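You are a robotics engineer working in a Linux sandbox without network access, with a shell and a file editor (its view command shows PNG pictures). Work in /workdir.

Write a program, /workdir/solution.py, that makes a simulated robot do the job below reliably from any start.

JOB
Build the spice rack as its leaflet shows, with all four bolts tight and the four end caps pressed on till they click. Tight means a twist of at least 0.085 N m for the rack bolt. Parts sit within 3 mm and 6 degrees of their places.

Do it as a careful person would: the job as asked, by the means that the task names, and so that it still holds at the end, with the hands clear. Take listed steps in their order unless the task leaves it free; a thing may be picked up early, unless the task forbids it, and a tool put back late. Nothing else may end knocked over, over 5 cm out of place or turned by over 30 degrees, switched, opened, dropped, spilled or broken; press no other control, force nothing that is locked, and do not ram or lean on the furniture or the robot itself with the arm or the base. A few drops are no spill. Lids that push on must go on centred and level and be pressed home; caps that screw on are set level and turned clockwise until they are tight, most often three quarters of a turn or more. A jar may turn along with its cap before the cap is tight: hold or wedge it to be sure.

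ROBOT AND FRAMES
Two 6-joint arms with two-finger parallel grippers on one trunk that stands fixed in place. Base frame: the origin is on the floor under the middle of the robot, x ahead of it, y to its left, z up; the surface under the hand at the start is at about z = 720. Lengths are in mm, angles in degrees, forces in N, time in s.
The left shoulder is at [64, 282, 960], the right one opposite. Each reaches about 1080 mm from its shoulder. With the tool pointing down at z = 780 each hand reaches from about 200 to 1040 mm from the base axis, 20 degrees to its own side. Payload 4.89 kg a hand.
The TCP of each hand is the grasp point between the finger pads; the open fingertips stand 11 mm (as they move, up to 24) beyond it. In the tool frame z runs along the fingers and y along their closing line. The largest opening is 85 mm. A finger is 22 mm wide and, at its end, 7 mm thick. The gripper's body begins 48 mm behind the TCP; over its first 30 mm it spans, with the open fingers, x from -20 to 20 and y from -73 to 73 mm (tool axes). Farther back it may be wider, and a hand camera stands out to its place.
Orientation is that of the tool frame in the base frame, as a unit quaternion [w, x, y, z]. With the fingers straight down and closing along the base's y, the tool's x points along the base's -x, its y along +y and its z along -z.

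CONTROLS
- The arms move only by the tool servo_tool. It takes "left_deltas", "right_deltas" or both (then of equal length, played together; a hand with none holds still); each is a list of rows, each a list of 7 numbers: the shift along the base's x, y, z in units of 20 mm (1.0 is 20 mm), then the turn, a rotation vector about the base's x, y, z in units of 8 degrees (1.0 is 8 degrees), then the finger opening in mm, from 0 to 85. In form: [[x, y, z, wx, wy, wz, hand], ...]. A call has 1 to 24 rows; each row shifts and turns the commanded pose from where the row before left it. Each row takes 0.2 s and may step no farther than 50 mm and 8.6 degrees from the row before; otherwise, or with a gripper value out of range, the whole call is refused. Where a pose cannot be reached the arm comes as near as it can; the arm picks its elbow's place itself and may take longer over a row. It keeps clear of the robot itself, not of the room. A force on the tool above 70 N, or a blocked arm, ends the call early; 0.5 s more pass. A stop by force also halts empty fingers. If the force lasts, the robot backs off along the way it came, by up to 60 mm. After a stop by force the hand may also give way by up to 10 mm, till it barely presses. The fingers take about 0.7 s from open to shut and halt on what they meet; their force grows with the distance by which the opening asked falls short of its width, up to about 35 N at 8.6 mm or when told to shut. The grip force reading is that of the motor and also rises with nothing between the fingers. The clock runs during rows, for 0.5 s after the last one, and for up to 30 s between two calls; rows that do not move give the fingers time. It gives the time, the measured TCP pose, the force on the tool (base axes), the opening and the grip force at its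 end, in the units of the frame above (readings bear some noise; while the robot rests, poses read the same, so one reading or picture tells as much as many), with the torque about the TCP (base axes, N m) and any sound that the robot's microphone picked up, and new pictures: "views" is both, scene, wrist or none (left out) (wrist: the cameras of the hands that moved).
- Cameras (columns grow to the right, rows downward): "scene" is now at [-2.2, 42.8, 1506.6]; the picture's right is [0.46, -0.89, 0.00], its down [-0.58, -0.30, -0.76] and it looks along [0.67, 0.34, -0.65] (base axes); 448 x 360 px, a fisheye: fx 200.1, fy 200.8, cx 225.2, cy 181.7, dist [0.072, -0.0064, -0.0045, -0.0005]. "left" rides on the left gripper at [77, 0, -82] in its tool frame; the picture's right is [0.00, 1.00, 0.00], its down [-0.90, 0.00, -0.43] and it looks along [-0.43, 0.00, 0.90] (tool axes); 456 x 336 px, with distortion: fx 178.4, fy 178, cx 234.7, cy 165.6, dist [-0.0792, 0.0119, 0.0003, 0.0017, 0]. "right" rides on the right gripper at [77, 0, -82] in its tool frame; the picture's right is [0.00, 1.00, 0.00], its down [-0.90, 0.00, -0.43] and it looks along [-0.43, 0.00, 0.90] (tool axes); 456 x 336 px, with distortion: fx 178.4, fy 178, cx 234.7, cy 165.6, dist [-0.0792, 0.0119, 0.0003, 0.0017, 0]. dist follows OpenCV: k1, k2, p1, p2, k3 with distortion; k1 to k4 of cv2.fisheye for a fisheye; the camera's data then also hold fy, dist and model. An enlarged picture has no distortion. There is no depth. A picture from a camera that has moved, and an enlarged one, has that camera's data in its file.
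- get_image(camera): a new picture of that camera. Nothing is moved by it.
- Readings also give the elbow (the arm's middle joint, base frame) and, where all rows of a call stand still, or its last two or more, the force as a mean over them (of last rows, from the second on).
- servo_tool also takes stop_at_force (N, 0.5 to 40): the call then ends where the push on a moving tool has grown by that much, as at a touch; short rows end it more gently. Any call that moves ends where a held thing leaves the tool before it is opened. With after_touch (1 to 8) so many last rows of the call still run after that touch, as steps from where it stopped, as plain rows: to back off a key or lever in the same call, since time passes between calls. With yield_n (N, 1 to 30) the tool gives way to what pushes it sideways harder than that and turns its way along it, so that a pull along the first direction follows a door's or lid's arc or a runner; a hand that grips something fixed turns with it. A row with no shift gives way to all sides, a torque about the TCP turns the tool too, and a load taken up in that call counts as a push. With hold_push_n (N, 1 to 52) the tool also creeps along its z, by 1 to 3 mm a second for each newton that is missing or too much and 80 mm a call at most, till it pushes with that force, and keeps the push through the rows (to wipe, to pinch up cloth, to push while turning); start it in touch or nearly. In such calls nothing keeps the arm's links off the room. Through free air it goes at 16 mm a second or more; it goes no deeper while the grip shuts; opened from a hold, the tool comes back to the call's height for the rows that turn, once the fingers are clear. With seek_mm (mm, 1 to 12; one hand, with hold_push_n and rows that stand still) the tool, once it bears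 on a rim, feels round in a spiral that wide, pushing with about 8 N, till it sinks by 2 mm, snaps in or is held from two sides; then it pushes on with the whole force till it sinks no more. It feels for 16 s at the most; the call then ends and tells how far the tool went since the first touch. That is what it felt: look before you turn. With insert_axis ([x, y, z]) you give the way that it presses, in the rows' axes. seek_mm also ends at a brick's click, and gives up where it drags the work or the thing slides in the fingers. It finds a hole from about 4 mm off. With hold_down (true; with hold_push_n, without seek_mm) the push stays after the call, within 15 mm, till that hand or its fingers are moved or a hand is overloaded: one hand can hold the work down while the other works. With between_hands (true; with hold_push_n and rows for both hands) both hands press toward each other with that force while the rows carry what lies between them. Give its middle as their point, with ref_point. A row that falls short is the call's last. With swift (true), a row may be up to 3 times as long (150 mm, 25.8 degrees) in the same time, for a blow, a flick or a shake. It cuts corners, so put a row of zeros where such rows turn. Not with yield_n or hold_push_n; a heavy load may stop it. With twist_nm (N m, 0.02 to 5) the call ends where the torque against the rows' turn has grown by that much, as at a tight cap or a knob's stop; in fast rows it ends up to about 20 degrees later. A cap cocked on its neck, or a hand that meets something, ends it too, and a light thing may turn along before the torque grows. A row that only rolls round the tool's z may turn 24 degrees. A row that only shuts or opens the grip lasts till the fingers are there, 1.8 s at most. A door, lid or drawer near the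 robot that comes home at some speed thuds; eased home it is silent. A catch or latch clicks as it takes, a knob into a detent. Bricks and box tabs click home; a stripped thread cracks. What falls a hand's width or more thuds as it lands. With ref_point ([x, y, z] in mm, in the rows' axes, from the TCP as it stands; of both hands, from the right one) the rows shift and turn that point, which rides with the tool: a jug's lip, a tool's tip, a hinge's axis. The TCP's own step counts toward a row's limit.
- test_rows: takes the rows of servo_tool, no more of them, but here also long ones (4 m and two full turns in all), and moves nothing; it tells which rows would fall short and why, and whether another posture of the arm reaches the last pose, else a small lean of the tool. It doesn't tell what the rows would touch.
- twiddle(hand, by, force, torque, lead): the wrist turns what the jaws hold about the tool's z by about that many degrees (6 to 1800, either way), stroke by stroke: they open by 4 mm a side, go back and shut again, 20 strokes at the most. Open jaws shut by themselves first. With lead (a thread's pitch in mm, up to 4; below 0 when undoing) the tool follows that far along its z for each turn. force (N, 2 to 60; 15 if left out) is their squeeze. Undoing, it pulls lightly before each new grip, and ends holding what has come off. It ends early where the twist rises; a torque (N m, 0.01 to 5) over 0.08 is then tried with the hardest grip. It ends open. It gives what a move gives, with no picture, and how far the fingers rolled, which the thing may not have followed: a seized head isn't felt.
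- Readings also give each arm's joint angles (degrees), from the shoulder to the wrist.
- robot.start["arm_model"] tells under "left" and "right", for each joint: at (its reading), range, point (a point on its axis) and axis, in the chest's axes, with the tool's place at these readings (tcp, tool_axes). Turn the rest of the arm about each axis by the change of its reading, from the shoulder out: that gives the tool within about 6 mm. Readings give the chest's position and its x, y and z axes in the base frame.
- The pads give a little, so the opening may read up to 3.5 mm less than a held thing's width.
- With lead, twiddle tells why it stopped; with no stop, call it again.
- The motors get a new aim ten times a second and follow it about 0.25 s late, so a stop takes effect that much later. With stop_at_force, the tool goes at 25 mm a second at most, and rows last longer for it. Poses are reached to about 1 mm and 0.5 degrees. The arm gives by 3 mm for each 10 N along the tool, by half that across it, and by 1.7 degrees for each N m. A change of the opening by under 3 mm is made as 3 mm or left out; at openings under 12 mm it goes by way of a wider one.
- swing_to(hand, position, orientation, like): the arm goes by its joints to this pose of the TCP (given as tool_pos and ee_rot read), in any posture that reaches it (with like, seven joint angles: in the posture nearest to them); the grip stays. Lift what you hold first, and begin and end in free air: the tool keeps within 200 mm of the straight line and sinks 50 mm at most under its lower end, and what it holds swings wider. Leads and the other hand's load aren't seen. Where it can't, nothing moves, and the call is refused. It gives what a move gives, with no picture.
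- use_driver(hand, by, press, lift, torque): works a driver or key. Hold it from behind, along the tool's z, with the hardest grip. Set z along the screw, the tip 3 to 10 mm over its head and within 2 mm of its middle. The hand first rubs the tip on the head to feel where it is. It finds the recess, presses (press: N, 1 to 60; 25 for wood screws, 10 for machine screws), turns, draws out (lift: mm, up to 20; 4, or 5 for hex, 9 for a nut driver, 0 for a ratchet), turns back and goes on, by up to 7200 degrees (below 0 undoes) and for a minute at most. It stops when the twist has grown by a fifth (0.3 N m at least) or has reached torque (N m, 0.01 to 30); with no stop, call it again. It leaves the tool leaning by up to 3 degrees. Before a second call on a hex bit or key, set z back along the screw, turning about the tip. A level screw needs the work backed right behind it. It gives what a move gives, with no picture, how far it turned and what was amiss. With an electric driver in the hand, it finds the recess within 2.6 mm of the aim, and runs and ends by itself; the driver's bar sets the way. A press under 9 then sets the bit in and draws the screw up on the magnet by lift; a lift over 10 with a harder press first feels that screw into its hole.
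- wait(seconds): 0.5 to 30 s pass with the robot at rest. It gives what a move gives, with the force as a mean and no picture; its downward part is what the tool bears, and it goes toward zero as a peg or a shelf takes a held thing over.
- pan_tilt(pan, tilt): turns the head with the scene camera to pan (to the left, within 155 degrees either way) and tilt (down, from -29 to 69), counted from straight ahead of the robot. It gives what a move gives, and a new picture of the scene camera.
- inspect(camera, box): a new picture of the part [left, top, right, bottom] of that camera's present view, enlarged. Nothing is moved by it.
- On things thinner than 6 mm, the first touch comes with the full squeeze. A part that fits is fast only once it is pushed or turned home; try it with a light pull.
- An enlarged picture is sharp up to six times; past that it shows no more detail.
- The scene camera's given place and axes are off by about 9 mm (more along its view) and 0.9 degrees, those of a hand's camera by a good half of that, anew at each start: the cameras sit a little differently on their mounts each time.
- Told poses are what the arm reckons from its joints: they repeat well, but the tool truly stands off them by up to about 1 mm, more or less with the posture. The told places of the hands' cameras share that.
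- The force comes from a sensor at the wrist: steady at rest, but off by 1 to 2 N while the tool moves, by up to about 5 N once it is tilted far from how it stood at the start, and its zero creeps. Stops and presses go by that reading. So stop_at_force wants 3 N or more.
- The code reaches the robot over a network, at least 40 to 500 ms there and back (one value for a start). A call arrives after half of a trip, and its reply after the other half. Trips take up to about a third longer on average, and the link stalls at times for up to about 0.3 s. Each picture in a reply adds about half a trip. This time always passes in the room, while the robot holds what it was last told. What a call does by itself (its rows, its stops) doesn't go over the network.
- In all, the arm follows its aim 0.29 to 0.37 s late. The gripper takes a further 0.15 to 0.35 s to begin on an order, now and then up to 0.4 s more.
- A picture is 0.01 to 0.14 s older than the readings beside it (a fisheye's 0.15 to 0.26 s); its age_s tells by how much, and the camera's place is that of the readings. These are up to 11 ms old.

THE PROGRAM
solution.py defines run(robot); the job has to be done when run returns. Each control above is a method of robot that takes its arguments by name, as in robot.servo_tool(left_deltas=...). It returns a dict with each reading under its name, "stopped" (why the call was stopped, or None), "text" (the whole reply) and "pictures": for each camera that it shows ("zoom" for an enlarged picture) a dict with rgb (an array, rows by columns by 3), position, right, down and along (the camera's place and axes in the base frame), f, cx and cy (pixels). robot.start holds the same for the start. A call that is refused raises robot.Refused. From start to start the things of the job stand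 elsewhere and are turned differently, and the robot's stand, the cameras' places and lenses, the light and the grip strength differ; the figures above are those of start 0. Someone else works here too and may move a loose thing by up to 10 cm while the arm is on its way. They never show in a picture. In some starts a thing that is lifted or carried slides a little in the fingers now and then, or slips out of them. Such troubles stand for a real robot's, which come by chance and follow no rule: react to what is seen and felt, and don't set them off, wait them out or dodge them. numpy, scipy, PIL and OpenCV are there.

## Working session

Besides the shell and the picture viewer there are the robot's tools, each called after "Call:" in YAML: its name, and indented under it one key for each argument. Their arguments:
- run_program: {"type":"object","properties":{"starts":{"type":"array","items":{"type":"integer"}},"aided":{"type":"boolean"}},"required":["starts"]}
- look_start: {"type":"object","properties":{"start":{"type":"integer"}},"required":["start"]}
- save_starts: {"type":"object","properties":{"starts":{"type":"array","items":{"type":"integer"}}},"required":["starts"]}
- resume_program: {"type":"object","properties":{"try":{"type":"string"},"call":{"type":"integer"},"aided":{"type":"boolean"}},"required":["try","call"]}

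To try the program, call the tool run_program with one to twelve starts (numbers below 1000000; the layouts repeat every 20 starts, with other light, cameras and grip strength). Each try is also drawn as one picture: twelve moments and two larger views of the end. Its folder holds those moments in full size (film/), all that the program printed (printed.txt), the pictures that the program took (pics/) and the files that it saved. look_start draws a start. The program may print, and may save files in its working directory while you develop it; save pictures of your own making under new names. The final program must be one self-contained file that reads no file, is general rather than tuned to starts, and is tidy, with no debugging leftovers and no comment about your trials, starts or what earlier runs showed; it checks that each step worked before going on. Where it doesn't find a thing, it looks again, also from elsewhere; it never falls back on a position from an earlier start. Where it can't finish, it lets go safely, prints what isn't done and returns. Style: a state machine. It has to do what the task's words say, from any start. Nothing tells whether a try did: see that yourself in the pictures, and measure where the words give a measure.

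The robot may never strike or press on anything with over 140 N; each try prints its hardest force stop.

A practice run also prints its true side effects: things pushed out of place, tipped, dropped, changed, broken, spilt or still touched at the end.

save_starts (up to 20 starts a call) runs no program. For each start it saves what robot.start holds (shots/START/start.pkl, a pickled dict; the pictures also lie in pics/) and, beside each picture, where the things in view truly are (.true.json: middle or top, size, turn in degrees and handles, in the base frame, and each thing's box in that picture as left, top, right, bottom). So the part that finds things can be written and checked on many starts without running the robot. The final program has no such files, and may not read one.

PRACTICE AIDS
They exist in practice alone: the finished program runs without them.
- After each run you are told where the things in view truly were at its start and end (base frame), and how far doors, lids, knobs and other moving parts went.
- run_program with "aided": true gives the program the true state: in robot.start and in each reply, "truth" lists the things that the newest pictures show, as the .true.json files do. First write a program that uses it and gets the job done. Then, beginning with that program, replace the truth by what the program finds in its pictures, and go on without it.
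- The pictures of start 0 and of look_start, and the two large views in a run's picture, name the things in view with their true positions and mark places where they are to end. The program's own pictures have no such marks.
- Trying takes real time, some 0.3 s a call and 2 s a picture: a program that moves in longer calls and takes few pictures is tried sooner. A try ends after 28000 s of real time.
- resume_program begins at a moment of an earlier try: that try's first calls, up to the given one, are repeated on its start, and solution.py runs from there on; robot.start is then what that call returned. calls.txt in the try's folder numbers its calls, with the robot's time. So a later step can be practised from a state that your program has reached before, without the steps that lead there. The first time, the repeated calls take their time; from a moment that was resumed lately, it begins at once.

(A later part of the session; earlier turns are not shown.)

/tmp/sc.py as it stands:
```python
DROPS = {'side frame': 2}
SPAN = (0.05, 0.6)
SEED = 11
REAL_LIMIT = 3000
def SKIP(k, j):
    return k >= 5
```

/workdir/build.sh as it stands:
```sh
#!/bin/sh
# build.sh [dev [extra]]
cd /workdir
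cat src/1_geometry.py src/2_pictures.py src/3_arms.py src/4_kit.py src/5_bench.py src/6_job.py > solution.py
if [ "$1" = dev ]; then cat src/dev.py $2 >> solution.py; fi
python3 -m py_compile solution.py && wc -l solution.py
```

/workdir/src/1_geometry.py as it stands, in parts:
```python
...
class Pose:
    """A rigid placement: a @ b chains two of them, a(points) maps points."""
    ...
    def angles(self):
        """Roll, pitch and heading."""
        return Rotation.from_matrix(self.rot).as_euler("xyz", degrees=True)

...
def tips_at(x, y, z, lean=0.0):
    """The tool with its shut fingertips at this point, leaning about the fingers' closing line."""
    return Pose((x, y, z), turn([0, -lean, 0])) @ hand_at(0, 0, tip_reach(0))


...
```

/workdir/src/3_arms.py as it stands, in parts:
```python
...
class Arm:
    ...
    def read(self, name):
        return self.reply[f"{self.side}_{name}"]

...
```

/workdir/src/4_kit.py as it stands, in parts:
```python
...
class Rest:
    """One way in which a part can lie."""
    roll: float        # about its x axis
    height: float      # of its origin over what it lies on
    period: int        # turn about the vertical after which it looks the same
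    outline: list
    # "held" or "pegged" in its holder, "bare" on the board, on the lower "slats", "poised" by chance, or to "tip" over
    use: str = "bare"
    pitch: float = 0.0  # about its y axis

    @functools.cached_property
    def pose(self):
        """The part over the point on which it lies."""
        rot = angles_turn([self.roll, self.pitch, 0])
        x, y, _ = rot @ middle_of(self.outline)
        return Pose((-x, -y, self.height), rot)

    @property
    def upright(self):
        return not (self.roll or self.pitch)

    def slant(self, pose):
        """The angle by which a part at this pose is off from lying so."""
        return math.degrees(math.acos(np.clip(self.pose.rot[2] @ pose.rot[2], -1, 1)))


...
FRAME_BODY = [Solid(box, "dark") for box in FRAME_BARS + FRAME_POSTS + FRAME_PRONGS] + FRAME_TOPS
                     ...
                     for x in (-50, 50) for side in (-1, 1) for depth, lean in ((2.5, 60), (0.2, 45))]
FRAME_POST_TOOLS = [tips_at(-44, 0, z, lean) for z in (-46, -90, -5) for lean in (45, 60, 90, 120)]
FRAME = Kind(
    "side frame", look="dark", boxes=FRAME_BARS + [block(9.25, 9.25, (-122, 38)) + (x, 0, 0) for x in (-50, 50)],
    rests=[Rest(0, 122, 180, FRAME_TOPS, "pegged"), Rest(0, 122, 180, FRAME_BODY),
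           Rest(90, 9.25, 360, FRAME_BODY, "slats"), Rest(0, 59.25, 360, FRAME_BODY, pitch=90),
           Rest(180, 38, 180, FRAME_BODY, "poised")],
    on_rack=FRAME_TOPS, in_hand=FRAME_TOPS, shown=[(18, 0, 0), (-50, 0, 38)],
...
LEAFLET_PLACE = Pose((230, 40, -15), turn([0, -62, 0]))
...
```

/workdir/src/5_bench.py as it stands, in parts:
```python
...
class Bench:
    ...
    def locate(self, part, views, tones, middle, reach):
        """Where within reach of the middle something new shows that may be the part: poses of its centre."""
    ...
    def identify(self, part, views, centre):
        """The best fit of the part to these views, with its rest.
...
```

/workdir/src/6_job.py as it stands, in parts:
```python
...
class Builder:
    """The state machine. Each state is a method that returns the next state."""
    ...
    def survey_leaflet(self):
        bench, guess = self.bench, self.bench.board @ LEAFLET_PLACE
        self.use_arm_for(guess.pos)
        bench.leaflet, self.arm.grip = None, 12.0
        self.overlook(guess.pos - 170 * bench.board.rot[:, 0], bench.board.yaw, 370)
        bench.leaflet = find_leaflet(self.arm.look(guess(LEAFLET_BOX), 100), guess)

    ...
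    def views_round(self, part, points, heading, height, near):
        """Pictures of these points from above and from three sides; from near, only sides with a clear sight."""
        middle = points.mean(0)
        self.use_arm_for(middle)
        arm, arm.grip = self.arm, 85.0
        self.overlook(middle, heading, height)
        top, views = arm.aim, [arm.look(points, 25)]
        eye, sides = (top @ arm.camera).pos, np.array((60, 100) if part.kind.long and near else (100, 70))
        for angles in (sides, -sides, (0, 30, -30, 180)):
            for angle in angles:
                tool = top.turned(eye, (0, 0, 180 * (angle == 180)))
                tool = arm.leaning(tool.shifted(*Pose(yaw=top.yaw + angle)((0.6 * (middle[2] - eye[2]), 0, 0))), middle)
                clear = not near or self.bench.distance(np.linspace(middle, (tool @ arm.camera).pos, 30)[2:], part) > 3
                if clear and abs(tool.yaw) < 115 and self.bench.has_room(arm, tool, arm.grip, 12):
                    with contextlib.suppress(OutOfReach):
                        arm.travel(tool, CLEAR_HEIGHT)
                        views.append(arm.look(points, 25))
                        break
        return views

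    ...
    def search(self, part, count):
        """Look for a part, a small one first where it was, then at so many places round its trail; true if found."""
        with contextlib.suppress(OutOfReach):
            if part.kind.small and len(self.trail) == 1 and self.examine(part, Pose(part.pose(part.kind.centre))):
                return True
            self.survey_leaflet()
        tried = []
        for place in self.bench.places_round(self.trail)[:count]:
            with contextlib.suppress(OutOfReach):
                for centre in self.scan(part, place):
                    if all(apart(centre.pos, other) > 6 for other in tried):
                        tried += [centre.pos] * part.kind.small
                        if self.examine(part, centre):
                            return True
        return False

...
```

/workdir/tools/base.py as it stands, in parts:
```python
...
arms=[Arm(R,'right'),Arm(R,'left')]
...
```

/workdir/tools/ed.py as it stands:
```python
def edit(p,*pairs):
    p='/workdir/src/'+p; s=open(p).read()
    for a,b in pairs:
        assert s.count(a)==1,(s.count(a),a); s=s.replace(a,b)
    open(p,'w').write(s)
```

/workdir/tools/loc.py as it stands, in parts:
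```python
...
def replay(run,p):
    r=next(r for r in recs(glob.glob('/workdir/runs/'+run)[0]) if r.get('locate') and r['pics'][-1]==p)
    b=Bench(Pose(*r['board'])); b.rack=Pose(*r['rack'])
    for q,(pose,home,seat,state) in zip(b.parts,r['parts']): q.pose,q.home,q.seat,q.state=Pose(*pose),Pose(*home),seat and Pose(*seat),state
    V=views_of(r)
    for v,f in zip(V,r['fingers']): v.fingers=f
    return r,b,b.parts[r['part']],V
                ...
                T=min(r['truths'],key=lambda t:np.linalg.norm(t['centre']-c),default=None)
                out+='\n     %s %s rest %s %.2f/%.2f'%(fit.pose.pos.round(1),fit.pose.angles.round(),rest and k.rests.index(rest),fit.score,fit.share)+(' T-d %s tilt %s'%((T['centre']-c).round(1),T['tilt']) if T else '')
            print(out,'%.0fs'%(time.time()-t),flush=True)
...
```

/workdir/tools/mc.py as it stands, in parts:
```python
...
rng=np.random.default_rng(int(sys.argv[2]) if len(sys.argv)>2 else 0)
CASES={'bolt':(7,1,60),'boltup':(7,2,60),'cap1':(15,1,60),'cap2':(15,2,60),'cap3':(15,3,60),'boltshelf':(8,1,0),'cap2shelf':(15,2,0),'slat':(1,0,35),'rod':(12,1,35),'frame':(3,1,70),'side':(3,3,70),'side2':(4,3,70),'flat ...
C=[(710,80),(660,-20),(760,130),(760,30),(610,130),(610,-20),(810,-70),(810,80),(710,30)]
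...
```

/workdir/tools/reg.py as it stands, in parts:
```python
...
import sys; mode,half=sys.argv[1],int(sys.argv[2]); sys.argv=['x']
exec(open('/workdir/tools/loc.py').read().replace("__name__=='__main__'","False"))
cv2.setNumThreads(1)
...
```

```bash
cd /workdir && python3 - <<'EOF'
exec(open('/workdir/tools/ed.py').read())
edit('4_kit.py',
('''    outline: list
''','''    outline: list      # a fingertip can be put on its first piece
'''),
('''for lean in (45, 60, 90, 120)]
''','''for lean in (45, 60, 90, 120)]
FRAME_POST_TOOLS.append(tips_at(-44, 0, -46, 90) @ Pose(yaw=180))
'''),
('''Rest(0, 122, 180, FRAME_BODY),
           Rest(90, 9.25, 360, FRAME_BODY, "slats"), Rest(0, 59.25, 360, FRAME_BODY, pitch=90),
           Rest(180, 38, 180, FRAME_BODY, "poised")],''','''Rest(0, 122, 180, FRAME_BODY),
           Rest(90, 9.25, 360, FRAME_BODY, "slats"), Rest(0, 59.25, 360, FRAME_BODY[2:] + FRAME_BODY[:2], pitch=90),
           Rest(180, 38, 180, FRAME_BODY[1:] + FRAME_BODY[:1], "poised")],'''))
edit('6_job.py',
('''            self.survey_leaflet()
''','''        with contextlib.suppress(OutOfReach):
            self.survey_leaflet()
'''))
s=open('/workdir/tools/mc.py').read()
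s=s.replace("'side2':","'down':(3,4,70),'side2':"); open('/workdir/tools/mc.py','w').write(s)
EOF
N=24 python3 tools/mc.py side,side2,down
cat > /tmp/pl.py <<'EOF'
__name__='x'
exec(open('/workdir/tools/loc.py').read())
LF={'10':(257,69,-1.3),'13':(265.5,-13,-3.5),'6':(286,32,3.4)}
class FakeArm(Arm):
    def travel(s,t,h): s.aim=t
    def look(s,p,m): return s.aim
for a in sys.argv[1:]:
    run,ps=a.split(':')
    for p in map(int,ps.split(',')):
        r,b,part,V=replay('042_start'+run,p); k=part.kind
        x,y,h=LF[run]; b.leaflet=b.board@Pose((x,y,-15),yaw=h)@Pose(rot=LEAFLET_PLACE.rot)
        f=b.locate(part,V,r['tones'],r['middle'],r['reach'])
        if r['reach']>100 or not f:
            print(run,p,'scan',[(q.pos.round(),q.angles.round()) for q in f])
            for q in f:
                B=Builder(R); B.arms=[FakeArm(R,'left')]; B.arm=B.arms[0]; B.arm.calibrated=True; B.bench=b
                try: print('      views',*['%s y%.0f t%.0f'%(t.pos.round(),t.yaw,t.tilt) for t in B.views_round(part,q(k.points-k.centre),q.heading+90,240,True)])
                except OutOfReach as e: print('      ',e)
            continue
        fit,rest=b.identify(part,V,f[0])
        print(run,p,len(V),fit.pose.pos.round(),fit.pose.angles.round(),k.rests.index(rest),'%.2f/%.2f'%(fit.score,fit.share),flush=True)
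EOF
python3 /tmp/pl.py 10:49,53,81 6:74,78 13:46,73
```

```text
side
    {'rest1': 13, 'rest3': 9, 'NONE': 1, 'drag': 1}
    65s
    ('NONE', (710, 80), [148.0, 240.0], 0, 99)
    ('drag', (710, 30), [78.0, 372.0], 0, 357)
side2
    {'rest3': 2, 'rest1': 21, 'NONE': 1}
    48s
    ('NONE', (610, -20), [155.0, 418.0], 0, 182)
down
    {'rest3': 12, 'drag': 12}
    49s
    ('drag', (610, 130), [91.0, 206.0], 0, 15)
    ('drag', (760, 130), [97.0, 238.0], 0, 304)
    ('drag', (710, 30), [85.0, 551.0], -15, 187)
    ('drag', (760, 130), [103.0, 126.0], 0, 309)
    ('drag', (760, 130), [192.0, 461.0], -15, 31)
    ('drag', (810, 80), [114.0, 265.0], 0, 272)
    ('drag', (760, 130), [82.0, 433.0], 0, 194)
    ('drag', (710, 30), [-12.0, 422.0], 0, 6)
10 49 scan [(array([808., 107.,  58.]), array([ 109.,   86., -165.]))]
      views [824.  49. 216.] y-75 t0 [694. -12. 216.] y-75 t0 [786. 187. 216.] y-75 t0
10 53 4 [877. 119.  -1.] [99. -0. 88.] 2 0.93/0.78
10 81 scan [(array([834., 121.,  10.]), array([94., -0., 90.]))]
      views [888. 123. 195.] y-0 t2 [877. -13. 220.] y-1 t14 [835. 271. 195.] y-0 t2 [730. 124. 195.] y-0 t2
6 74 scan [(array([796., 163.,  10.]), array([94., -0., 97.]))]
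      views [855. 171. 293.] y7 t0 [844.   3. 339.] y6 t16 [867. 389. 293.] y7 t0 [639. 144. 293.] y7 t0
6 78 scan [(array([794., 162.,   8.]), array([92., -0., 96.]))]
      views [853. 168. 291.] y6 t0 [846.  -6. 331.] y5 t14 [870. 385. 291.] y6 t0 [636. 147. 291.] y6 t0
13 46 scan [(array([1002.,  228.,   58.]), array([  15.,   86., -166.]))]
      views [973. 181. 218.] y-75 t16 [850. 123. 218.] y-75 t16 [938. 313. 218.] y-75 t16
13 73 scan [(array([1008.,  227.,   59.]), array([-173.,   87., -173.]))]
      views [973. 179. 217.] y-82 t16 [843. 137. 217.] y-82 t16 [954. 314. 217.] y-82 t16
```

```bash
cd /workdir && cat /tmp/sc.py /tmp/d.py > /tmp/t.py && ./build.sh dev /tmp/t.py; df -h /workdir | tail -1
```

```text
2140 solution.py
/dev/vda        252G  2.2G   79G   3% /
```

Call:
run_program:
  starts: [10,13,6,7,2,5]
  aided: true

```text
start 10: the program ran to its end; ended at 1074 s after 359 calls; force stops 0; side effects: none; picture: runs/043_start10/film.png
truly, at the start (base frame, mm): bamboo slat middle [495.0, 325.0, 748.0], turned -90.0 degrees; bamboo slat middle [531.0, 325.0, 748.0], turned -90.0 degrees; bamboo slat middle [567.0, 325.0, 748.0], turned -90.0 degrees; bamboo slat middle [603.0, 325.0, 748.0], turned -90.0 degrees; bamboo slat middle [639.0, 325.0, 748.0], turned -90.0 degrees; side frame middle [732.0, 380.0, 815.0], turned -90.0 degrees; guard rod middle [640.0, -170.0, 754.0], turned 0.0 degrees; side frame middle [732.0, 290.0, 815.0], turned -90.0 degrees; guard rod middle [640.0, -210.0, 754.0], turned 0.0 degrees; upper shelf middle [520.0, 30.0, 755.0], turned -90.0 degrees; rack bolt middle [500.0, -335.0, 749.0], turned -90.0 degrees; end cap middle [505.0, -272.0, 748.0], turned -90.0 degrees; rack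 bolt middle [535.0, -335.0, 749.0], turned -90.0 degrees; end cap middle [553.0, -272.0, 748.0], turned -90.0 degrees; rack bolt middle [570.0, -335.0, 749.0], turned -90.0 degrees; end cap middle [601.0, -272.0, 748.0], turned -90.0 degrees
truly, at the end (base frame, mm): bamboo slat middle [693.0, 31.0, 755.0], turned -90.0 degrees; bamboo slat middle [660.0, 31.0, 755.0], turned -90.0 degrees; bamboo slat middle [626.0, 30.0, 755.0], turned -90.0 degrees; bamboo slat middle [603.0, 325.0, 748.0], turned -90.0 degrees; bamboo slat middle [639.0, 325.0, 748.0], turned -90.0 degrees; side frame middle [660.0, -105.0, 823.0], turned -90.0 degrees; guard rod middle [640.0, -170.0, 754.0], turned 0.0 degrees; side frame middle [659.0, 165.0, 823.0], turned -90.0 degrees; guard rod middle [640.0, -210.0, 754.0], turned 0.0 degrees; upper shelf middle [520.0, 30.0, 755.0], turned -90.0 degrees; end cap middle [505.0, -272.0, 748.0], turned -90.0 degrees; end cap middle [553.0, -272.0, 748.0], turned -90.0 degrees; end cap middle [601.0, -272.0, 748.0], turned -90.0 degrees; end cap middle [649.0, -272.0, 748.0], turned -90.0 degrees
trouble with the side frame: dropped on purpose
trouble with the side frame: dropped on purpose
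trouble with the side frame: dropped on purpose
trouble with the side frame: dropped on purpose
the spice rack is built

start 13: the program ran to its end; ended at 902 s after 343 calls; force stops 0; side effects: sr frame0 was dropped, not set down; sr frame1 was dropped, not set down; picture: runs/043_start13/film.png
truly, at the start (base frame, mm): bamboo slat middle [645.0, 375.0, 748.0], turned -90.0 degrees; bamboo slat middle [681.0, 375.0, 748.0], turned -90.0 degrees; bamboo slat middle [717.0, 375.0, 748.0], turned -90.0 degrees; bamboo slat middle [753.0, 375.0, 748.0], turned -90.0 degrees; bamboo slat middle [789.0, 375.0, 748.0], turned -90.0 degrees; side frame middle [882.0, 430.0, 815.0], turned -90.0 degrees; guard rod middle [790.0, -120.0, 754.0], turned 0.0 degrees; side frame middle [882.0, 340.0, 815.0], turned -90.0 degrees; guard rod middle [790.0, -160.0, 754.0], turned 0.0 degrees; upper shelf middle [670.0, 80.0, 755.0], turned -90.0 degrees; end cap middle [655.0, -222.0, 748.0], turned -90.0 degrees; rack bolt middle [685.0, -285.0, 749.0], turned -90.0 degrees; end cap middle [703.0, -222.0, 748.0], turned -90.0 degrees; rack bolt middle [720.0, -285.0, 749.0], turned -90.0 degrees; end cap middle [751.0, -222.0, 748.0], turned -90.0 degrees; end cap middle [799.0, -222.0, 748.0], turned -90.0 degrees
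truly, at the end (base frame, mm): bamboo slat middle [844.0, 80.0, 755.0], turned -90.0 degrees; bamboo slat middle [810.0, 81.0, 755.0], turned -90.0 degrees; bamboo slat middle [775.0, 81.0, 755.0], turned -90.0 degrees; bamboo slat middle [752.0, 375.0, 748.0], turned -92.0 degrees; bamboo slat middle [780.0, 374.0, 748.0], turned -97.0 degrees; side frame middle [810.0, 215.0, 823.0], turned 90.0 degrees; guard rod middle [790.0, -120.0, 754.0], turned 0.0 degrees; side frame middle [810.0, -55.0, 823.0], turned -90.0 degrees; guard rod middle [790.0, -160.0, 754.0], turned 0.0 degrees; upper shelf middle [670.0, 80.0, 755.0], turned -90.0 degrees; end cap middle [655.0, -222.0, 748.0], turned -90.0 degrees; rack bolt middle [685.0, -285.0, 749.0], turned -90.0 degrees; end cap middle [703.0, -222.0, 748.0], turned -90.0 degrees; rack bolt middle [720.0, -285.0, 749.0], turned -90.0 degrees; end cap middle [751.0, -222.0, 748.0], turned -90.0 degrees; end cap middle [799.0, -222.0, 748.0], turned -90.0 degrees
trouble with the side frame: dropped on purpose
trouble with the side frame: dropped on purpose
trouble with the side frame: dropped on purpose
trouble with the side frame: dropped on purpose
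the spice rack is built

start 6: the program did not end by itself; ended at 2333 s after 757 calls; force stops 0; side effects: sr frame0 was dropped, not set down; sr frame1 was dropped, not set down; picture: runs/043_start6/film.png
truly, at the start (base frame, mm): bamboo slat middle [445.0, 425.0, 748.0], turned -90.0 degrees; bamboo slat middle [481.0, 425.0, 748.0], turned -90.0 degrees; bamboo slat middle [517.0, 425.0, 748.0], turned -90.0 degrees; bamboo slat middle [553.0, 425.0, 748.0], turned -90.0 degrees; bamboo slat middle [589.0, 425.0, 748.0], turned -90.0 degrees; side frame middle [682.0, 480.0, 815.0], turned -90.0 degrees; guard rod middle [590.0, -70.0, 754.0], turned 0.0 degrees; side frame middle [682.0, 390.0, 815.0], turned -90.0 degrees; guard rod middle [590.0, -110.0, 754.0], turned 0.0 degrees; upper shelf middle [470.0, 130.0, 755.0], turned -90.0 degrees; rack bolt middle [450.0, -235.0, 749.0], turned -90.0 degrees; end cap middle [455.0, -172.0, 748.0], turned -90.0 degrees; end cap middle [503.0, -172.0, 748.0], turned -90.0 degrees; end cap middle [551.0, -172.0, 748.0], turned -90.0 degrees; end cap middle [599.0, -172.0, 748.0], turned -90.0 degrees; red hex key middle [680.0, -205.0, 787.0], turned 0.0 degrees
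truly, at the end (base frame, mm): bamboo slat middle [643.0, 130.0, 755.0], turned -90.0 degrees; bamboo slat middle [609.0, 130.0, 755.0], turned -90.0 degrees; bamboo slat middle [575.0, 130.0, 755.0], turned -90.0 degrees; bamboo slat middle [553.0, 425.0, 748.0], turned -90.0 degrees; bamboo slat middle [586.0, 424.0, 748.0], turned -89.0 degrees; side frame middle [609.0, 149.0, 771.0], turned 79.0 degrees; guard rod middle [590.0, -70.0, 754.0], turned 0.0 degrees; side frame middle [609.0, -5.0, 823.0], turned -90.0 degrees; guard rod middle [590.0, -110.0, 754.0], turned 0.0 degrees; upper shelf middle [470.0, 130.0, 755.0], turned -90.0 degrees; end cap middle [455.0, -172.0, 748.0], turned -90.0 degrees; end cap middle [503.0, -172.0, 748.0], turned -90.0 degrees; end cap middle [551.0, -172.0, 748.0], turned -90.0 degrees; end cap middle [599.0, -172.0, 748.0], turned -90.0 degrees; spice rack base middle [610.0, 130.0, 750.0], turned -90.0 degrees; spice rack board middle [590.0, 130.0, 747.0], turned -90.0 degrees
trouble with the side frame: dropped on purpose
trouble with the side frame: dropped on purpose
trouble with the side frame: the part left the fingers
trouble with the side frame: the side frame does not go into its place
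trouble with the side frame: the part left the fingers
trouble with the side frame: dropped on purpose
trouble with the side frame: dropped on purpose

start 7: the program ran to its end; ended at 1124 s after 382 calls; force stops 0; side effects: none; picture: runs/043_start7/film.png
truly, at the start (base frame, mm): bamboo slat middle [445.0, 275.0, 748.0], turned -90.0 degrees; bamboo slat middle [481.0, 275.0, 748.0], turned -90.0 degrees; bamboo slat middle [517.0, 275.0, 748.0], turned -90.0 degrees; bamboo slat middle [553.0, 275.0, 748.0], turned -90.0 degrees; bamboo slat middle [589.0, 275.0, 748.0], turned -90.0 degrees; side frame middle [682.0, 330.0, 815.0], turned -90.0 degrees; guard rod middle [590.0, -220.0, 754.0], turned 0.0 degrees; side frame middle [682.0, 240.0, 815.0], turned -90.0 degrees; guard rod middle [590.0, -260.0, 754.0], turned 0.0 degrees; upper shelf middle [470.0, -20.0, 755.0], turned -90.0 degrees; rack bolt middle [450.0, -385.0, 749.0], turned -90.0 degrees; end cap middle [455.0, -322.0, 748.0], turned -90.0 degrees; rack bolt middle [485.0, -385.0, 749.0], turned -90.0 degrees; end cap middle [503.0, -322.0, 748.0], turned -90.0 degrees; rack bolt middle [520.0, -385.0, 749.0], turned -90.0 degrees; end cap middle [551.0, -322.0, 748.0], turned -90.0 degrees
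truly, at the end (base frame, mm): bamboo slat middle [644.0, -20.0, 755.0], turned -90.0 degrees; bamboo slat middle [610.0, -20.0, 755.0], turned -90.0 degrees; bamboo slat middle [576.0, -21.0, 755.0], turned -90.0 degrees; bamboo slat middle [553.0, 275.0, 748.0], turned -90.0 degrees; bamboo slat middle [589.0, 275.0, 748.0], turned -90.0 degrees; side frame middle [610.0, -155.0, 823.0], turned 90.0 degrees; guard rod middle [590.0, -220.0, 754.0], turned 0.0 degrees; side frame middle [609.0, 115.0, 823.0], turned 90.0 degrees; guard rod middle [590.0, -260.0, 754.0], turned 0.0 degrees; upper shelf middle [470.0, -20.0, 755.0], turned -90.0 degrees; end cap middle [455.0, -322.0, 748.0], turned -90.0 degrees; rack bolt middle [485.0, -385.0, 749.0], turned -90.0 degrees; end cap middle [503.0, -322.0, 748.0], turned -90.0 degrees; rack bolt middle [520.0, -385.0, 749.0], turned -90.0 degrees; end cap middle [551.0, -322.0, 748.0], turned -90.0 degrees; rack bolt middle [555.0, -385.0, 749.0], turned -90.0 degrees
trouble with the side frame: dropped on purpose
trouble with the side frame: dropped on purpose
trouble with the side frame: dropped on purpose
trouble with the side frame: dropped on purpose
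the spice rack is built

start 2: the program ran to its end; ended at 732 s after 268 calls; force stops 0; side effects: none; picture: runs/043_start2/film.png
truly, at the start (base frame, mm): bamboo slat middle [595.0, 425.0, 748.0], turned -90.0 degrees; bamboo slat middle [631.0, 425.0, 748.0], turned -90.0 degrees; bamboo slat middle [667.0, 425.0, 748.0], turned -90.0 degrees; bamboo slat middle [703.0, 425.0, 748.0], turned -90.0 degrees; bamboo slat middle [739.0, 425.0, 748.0], turned -90.0 degrees; side frame middle [832.0, 480.0, 815.0], turned -90.0 degrees; guard rod middle [740.0, -70.0, 754.0], turned 0.0 degrees; side frame middle [832.0, 390.0, 815.0], turned -90.0 degrees; guard rod middle [740.0, -110.0, 754.0], turned 0.0 degrees; upper shelf middle [620.0, 130.0, 755.0], turned -90.0 degrees; end cap middle [605.0, -172.0, 748.0], turned -90.0 degrees; end cap middle [653.0, -172.0, 748.0], turned -90.0 degrees; end cap middle [701.0, -172.0, 748.0], turned -90.0 degrees; end cap middle [749.0, -172.0, 748.0], turned -90.0 degrees; red hex key middle [830.0, -205.0, 787.0], turned 0.0 degrees; spice rack board middle [740.0, 130.0, 747.0], turned -90.0 degrees
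truly, at the end (base frame, mm): bamboo slat middle [794.0, 130.0, 755.0], turned -90.0 degrees; bamboo slat middle [760.0, 129.0, 755.0], turned -90.0 degrees; bamboo slat middle [726.0, 130.0, 755.0], turned -90.0 degrees; bamboo slat middle [703.0, 425.0, 748.0], turned -90.0 degrees; bamboo slat middle [739.0, 425.0, 748.0], turned -90.0 degrees; side frame middle [760.0, 265.0, 823.0], turned -90.0 degrees; guard rod middle [740.0, -70.0, 754.0], turned 0.0 degrees; side frame middle [760.0, -5.0, 823.0], turned -90.0 degrees; guard rod middle [740.0, -110.0, 754.0], turned 0.0 degrees; upper shelf middle [620.0, 130.0, 755.0], turned -90.0 degrees; end cap middle [605.0, -172.0, 748.0], turned -90.0 degrees; end cap middle [653.0, -172.0, 748.0], turned -90.0 degrees; end cap middle [701.0, -172.0, 748.0], turned -90.0 degrees; end cap middle [749.0, -172.0, 748.0], turned -90.0 degrees
trouble with the side frame: dropped on purpose
trouble with the side frame: dropped on purpose
trouble with the side frame: dropped on purpose
trouble with the side frame: dropped on purpose
the spice rack is built

start 5: the program ran to its end; ended at 1006 s after 377 calls; force stops 1, the hardest at 70 N; side effects: none; picture: runs/043_start5/film.png
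truly, at the start (base frame, mm): bamboo slat middle [595.0, 325.0, 748.0], turned -90.0 degrees; bamboo slat middle [631.0, 325.0, 748.0], turned -90.0 degrees; bamboo slat middle [667.0, 325.0, 748.0], turned -90.0 degrees; bamboo slat middle [703.0, 325.0, 748.0], turned -90.0 degrees; bamboo slat middle [739.0, 325.0, 748.0], turned -90.0 degrees; side frame middle [832.0, 380.0, 815.0], turned -90.0 degrees; guard rod middle [740.0, -170.0, 754.0], turned 0.0 degrees; side frame middle [832.0, 290.0, 815.0], turned -90.0 degrees; guard rod middle [740.0, -210.0, 754.0], turned 0.0 degrees; upper shelf middle [620.0, 30.0, 755.0], turned -90.0 degrees; rack bolt middle [600.0, -335.0, 749.0], turned -90.0 degrees; end cap middle [605.0, -272.0, 748.0], turned -90.0 degrees; rack bolt middle [635.0, -335.0, 749.0], turned -90.0 degrees; end cap middle [653.0, -272.0, 748.0], turned -90.0 degrees; rack bolt middle [670.0, -335.0, 749.0], turned -90.0 degrees; end cap middle [701.0, -272.0, 748.0], turned -90.0 degrees
truly, at the end (base frame, mm): bamboo slat middle [726.0, 29.0, 755.0], turned 90.0 degrees; bamboo slat middle [795.0, 30.0, 755.0], turned -90.0 degrees; bamboo slat middle [760.0, 30.0, 755.0], turned -90.0 degrees; bamboo slat middle [729.0, 325.0, 748.0], turned -96.0 degrees; bamboo slat middle [753.0, 323.0, 748.0], turned -96.0 degrees; side frame middle [760.0, 165.0, 823.0], turned -90.0 degrees; guard rod middle [740.0, -170.0, 754.0], turned 0.0 degrees; side frame middle [760.0, -105.0, 823.0], turned -90.0 degrees; guard rod middle [740.0, -210.0, 754.0], turned 0.0 degrees; upper shelf middle [620.0, 30.0, 755.0], turned -90.0 degrees; rack bolt middle [600.0, -335.0, 749.0], turned -90.0 degrees; end cap middle [605.0, -272.0, 748.0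], turned -90.0 degrees; rack bolt middle [635.0, -335.0, 749.0], turned -90.0 degrees; end cap middle [653.0, -272.0, 748.0], turned -90.0 degrees; rack bolt middle [670.0, -335.0, 749.0], turned -90.0 degrees; end cap middle [701.0, -272.0, 748.0], turned -90.0 degrees
trouble with the slat: the part left the fingers
trouble with the slat: the fingers did not get hold of the slat
trouble with the side frame: dropped on purpose
trouble with the side frame: dropped on purpose
trouble with the side frame: dropped on purpose
trouble with the side frame: dropped on purpose
the spice rack is built
```

```bash
cd /workdir && ./build.sh && echo "=== 6"; sed -n '/DROP/,$p' runs/043_start6/log.txt | grep -v "settled\|find_missing\|measure.*share 1.00\|rack True\|  at \[\|JOB\|locate\|identify\|leaflet\|heard" | cut -c1-140 | head -75; echo === 5; grep -B7 -A6 "STOP.*force" runs/043_start5/log.txt | cut -c1-210
```

```text
1975 solution.py
=== 6
 197 #105 DROP side frame row 1 of 20 [681.74 390.45 261.23]
 199 #106 TROUBLE in carry dropped on purpose
 255 #125   examine p37 True [681.8 390.6 122.2] [  0.   0. 180.] rest 1 T-d [ 0.1 -0.4 -0.2] yaw -90.0 tilt 0 cpu 55
 293 #129   plan left o36 c0 y-0 t0 s289 y0 t0 s215 cpu 55
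 309 #136 DROP side frame row 10 of 20 [635.76 139.72 332.28]
 311 #137 TROUBLE in carry dropped on purpose
 356 #158   examine p49 False [581. 414.  67.] cpu 88
 436 #173   examine p56 True [810.2 156.   55.3] [-175.   85. -177.] rest 3 T-d [-0.4  0.4  0.4] yaw -92.0 tilt 94 cpu 131
 436 #173   plan left o32 c0 y-2 t5 s137 y90 t0 s193 rest 3 [729.74 202.77  59.25] h90.10 cpu 135
 487 #181     feel True gap 4.3 o 18.9 F [0.5, -0.1, -0.9] T [-0.14, 0.05, 0.0]
 534 #199   examine p64 True [728.8 119.2  59.5] [ 20.  90. -70.] rest 3 T-d [ 0.2 -0.2 -0.4] yaw 0.0 tilt 90 cpu 175
 534 #199   plan left o32 c0 y-90 t45 s112 y90 t45 s64 rest 1 [729.87 130.77 122.  ] h90.10 cpu 177
 596 #212     feel True gap -0.1 o 18.9 F [-0.2, -0.2, 0.1] T [-0.08, -0.03, -0.06]
 636 #230   examine p72 True [759.7 144.7  69.7] [180.  66.  -2.] rest 3 T-d [0.  0.2 0. ] yaw 89.0 tilt 114 cpu 217
 636 #230   plan left o32 c0 y-1 t24 s240 y-90 t0 s181 rest 3 [729.8  172.77  59.25] h90.10 cpu 221
 693 #242     feel True gap 0.3 o 18.9 F [0.2, -0.1, -1.8] T [0.0, 0.02, -0.01]
 748 #260   examine p80 True [730.4 172.6  59.5] [ 72.  90. 162.] rest 3 T-d [-0.3 -0.6 -0.4] yaw 0.0 tilt 90 cpu 264
 748 #260   plan left o32 c0 y90 t45 s246 y90 t45 s83 rest 1 [729.82 160.77 122.  ] h90.10 cpu 266
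 786 #266     STOP stopped in row 6 (left hand): the held thing left the tool; the commanded pose is now the measured one
 786 #266 TROUBLE in carry the part left the fingers
 829 #285   examine p89 True [730.1 172.5  59.4] [-60.  90.  31.] rest 3 T-d [-0.7 -0.5 -0.4] yaw 1.0 tilt 90 cpu 309
 829 #285   plan left o32 c0 y91 t45 s250 y90 t45 s83 rest 1 [729.82 160.77 122.  ] h90.10 cpu 311
 885 #295     feel True gap -0.6 o 18.9 F [0.6, 0.2, 1.0] T [-0.03, -0.02, -0.03]
 928 #313   examine p97 True [816.3 -17.2   2.5] [93.  6. 24.] rest 2 T-d [-0.5 -0.3  0.4] yaw -180.0 tilt 93 cpu 354
 928 #313   plan left o30 c0 y-66 t7 s86 y-90 t0 s359 rest 2 [610.28 108.69  36.25] h0.10 cpu 356
 983 #325     feel True gap 0.4 o 18.9 F [0.4, 0.2, -1.4] T [0.01, 0.1, -0.01]
1030 #345   examine p106 False [616. 151.  33.] cpu 404
1103 #361   examine p114 False [614. 149.  32.] cpu 457
1174 #377   examine p122 True [609.1 108.5  37. ] [90.  1. -0.] rest 2 T-d [ 0.6 -0.5 -1. ] yaw 153.0 tilt 90 cpu 504
1174 #377   plan left o32 c0 y-90 t45 s122 y0 t45 s352 rest 1 [729.92 100.77 122.  ] h-89.90 cpu 505
1230 #389     feel True gap 20.0 o 18.4 F [0.1, 3.7, 0.7] T [-0.26, -0.05, -0.35]
1236 #393     feel True gap 20.8 o 18.4 F [0.1, 3.4, 0.6] T [-0.25, -0.08, -0.31]
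1244 #398     feel True gap 20.9 o 18.4 F [0.4, 3.5, 0.2] T [-0.18, 0.04, -0.34]
1250 #401     feel True gap 20.6 o 18.4 F [0.6, 3.7, 0.7] T [-0.27, 0.02, -0.32]
1260 #408     feel True gap 21.5 o 18.4 F [0.4, 3.0, 0.5] T [-0.23, -0.09, -0.28]
1270 #415     feel True gap 21.4 o 18.4 F [0.6, 3.3, 0.9] T [-0.16, 0.02, -0.27]
1277 #419     feel True gap 21.2 o 18.4 F [-0.3, 3.3, -0.8] T [-0.14, -0.11, -0.33]
1284 #423     feel True gap 21.0 o 18.4 F [0.6, 2.8, 0.8] T [-0.21, 0.01, -0.23]
1294 #430     feel True gap 22.1 o 18.4 F [-0.1, 3.1, 0.3] T [-0.15, -0.05, -0.3]
1295 #431 TROUBLE in insert the side frame does not go into its place
1298 #432     STOP stopped in row 11 (left hand): the held thing left the tool; the commanded pose is now the measured one
1298 #432 TROUBLE in carry the part left the fingers
1341 #451   examine p131 True [804.2  96.1   2.9] [103.   1.  71.] rest 2 T-d [-0.6 -0.6 -0.4] yaw 164.0 tilt 102 cpu 550
1341 #451   plan left o30 c0 y71 t13 s123 y0 t0 s327 rest 2 [610.28 108.69  36.25] h0.10 cpu 552
1396 #463     feel True gap 0.6 o 18.9 F [0.6, 0.7, -1.5] T [0.0, 0.04, -0.03]
1438 #483   examine p140 False [614. 149.  35.] cpu 591
1502 #499   examine p148 False [615. 151.  30.] cpu 637
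1580 #516   examine p156 False [614. 150.  31.] cpu 708
1655 #532   examine p164 False [626. 138.  59.] cpu 769
1729 #548   examine p172 True [610.1 109.8  36.4] [90. -0. -0.] rest 2 T-d [-0.2 -0.8 -0.2] yaw 154.0 tilt 90 cpu 822
1729 #548   plan left o32 c0 y-90 t45 s125 y0 t45 s352 rest 1 [729.92 100.77 122.  ] h-89.90 cpu 824
1796 #563     feel True gap -0.2 o 18.9 F [1.0, 2.6, 0.9] T [-0.21, -0.11, -0.36]
1840 #583   examine p181 True [730.3 101.1 122. ] [  0.   0. -90.] rest 1 T-d [-0.3 -0.1 -0. ] yaw 0.0 tilt 0 cpu 880
1876 #587   plan left o36 c0 y90 t0 s170 y-0 t0 s216 cpu 880
1891 #593   hold p184 [-0.68 -0.   -0.  ] share 0.61 raw [-0.68 -0.   -0.  ] T-d [-0.3 -0.7  0.5] yaw -90.0 tilt 0
1901 #598     feel True gap 3.5 o 18.9 F [0.0, 0.4, -1.7] T [-0.06, -0.01, -0.03]
1912 #605   touch -0.10
1921 #612   plan left o36 c0 y-0 t0 s286 y0 t0 s337 cpu 880
1932 #617 DROP side frame row 7 of 15 [633.03 337.51 332.5 ]
1934 #618 TROUBLE in carry dropped on purpose
1973 #637   examine p197 True [739.1 196.3  14.5] [103.   6.  64.] rest 2 T-d [ 0.2 -0.3  0.3] yaw -180.0 tilt 102 cpu 921
1973 #637   plan left o30 c0 y-26 t14 s192 y-45 t0 s328 rest 2 [639.09 121.29  36.25] h45.10 cpu 923
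2028 #651     feel True gap -0.1 o 18.9 F [-0.1, 0.5, -1.1] T [-0.09, 0.05, -0.02]
2070 #671   examine p206 True [638.8 121.8  36.5] [91. -0. 45.] rest 2 T-d [ 0.1 -0.3 -0.9] yaw 84.0 tilt 90 cpu 966
2070 #671   plan left o32 c0 y-45 t31 s99 y0 t60 s382 rest 1 [729.87 130.77 122.  ] h-89.90 cpu 967
2125 #683     feel True gap -0.6 o 18.9 F [-0.6, 3.8, 1.4] T [-0.22, -0.04, -0.51]
2171 #703   examine p215 True [730.3 131.9 122. ] [-0. -0. 90.] rest 1 T-d [-0.3 -1.  -0. ] yaw 0.0 tilt 0 cpu 1021
2206 #707   plan left o36 c0 y90 t0 s183 y-0 t0 s336 cpu 1021
2220 #713 DROP side frame row 7 of 21 [689.68 176.46 331.94]
2222 #714 TROUBLE in carry dropped on purpose
2259 #731   examine p225 True [820.  329.2  -4. ] [  89.   -0. -180.] rest 2 T-d [ 0.8 -1.2 -1.4] yaw 35.0 tilt 90 cpu 1061
2259 #731   plan left o30 c0 y0 t18 s235 y-135 t18 s251 rest 2 [639.24 120.78  36.25] h45.10 cpu 1063
2313 #744     feel True gap 2.2 o 18.9 F [0.2, 0.8, -1.2] T [-0.1, -0.04, 0.03]
    self._mapwrapper(self.func, parameters_pop[0:S])
=== 5
  99 #51     locate p20 4 views at [594. 324.  30.] -> [684. 259.  24.] cpu 10
 116 #59     locate p24 4 views at [684. 259.  24.] -> [687. 260.  14.] cpu 13
 116 #59     identify 4 views [689.6 262.1  26.4] [40. -1. 90.] rest 0 1.42/1.00 T-d [-0.   0.8 -0.1] yaw -89.0 tilt 140
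 116 #59   examine p24 True [685.  262.1  28.1] [ 0. -1. 90.] rest 0 T-d [-0.   0.8 -0.1] yaw -89.0 tilt 140 cpu 18
 116 #59 JOB fit slat [34.  0. 27.] attempt 4
 131 #63   rack True [759.71  29.39  -0.  ] h0.02 n6 miss 0.27 tilt 0
 131 #63   plan left o27 c0 y90 t1 s280 y90 t0 s91 cpu 18
 145 #69     STOP stopped in row 1 (left hand): the force on the tool passed its limit at 70 N (the readings are from after the stop); the commanded pose is now the mea
 145 #69 TROUBLE in pick the fingers did not get hold of the slat
 148 #71 JOB fit slat [34.  0. 27.] attempt 6
 148 #71   find_missing
 153 #73   measure slat p27 [ 0.21 -0.1  -0.  ] h-0.00 share 1.00 T-d [0.4 0.8 0. ] yaw -90.0 tilt 0
 156 #75   measure slat p28 [-0.28  0.36  0.  ] h-0.00 share 1.00 T-d [-0.1  0.7  0. ] yaw -91.0 tilt 0
 158 #77   measure slat p29 [  0.87 -10.45   0.  ] h3.38 share 0.34 T-d [21.2 -0.3  0. ] yaw -100.0 tilt 0
```

```bash
cd /workdir && ls && wc -l src/*.py solution.py && awk 'length>120' solution.py | wc -l && ls runs 2>/dev/null | tail -5
```

```text
__pycache__
build.sh
log.txt
old
pics
runs
shots
solution.py
src
start0
tools
   168 src/1_geometry.py
   355 src/2_pictures.py
   202 src/3_arms.py
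   317 src/4_kit.py
   350 src/5_bench.py
   583 src/6_job.py
   128 src/dev.py
    44 src/drops.py
    31 src/drops2.py
     5 src/notight.py
  1975 solution.py
  4158 total
0
043_start13
043_start2
043_start5
043_start6
043_start7
```

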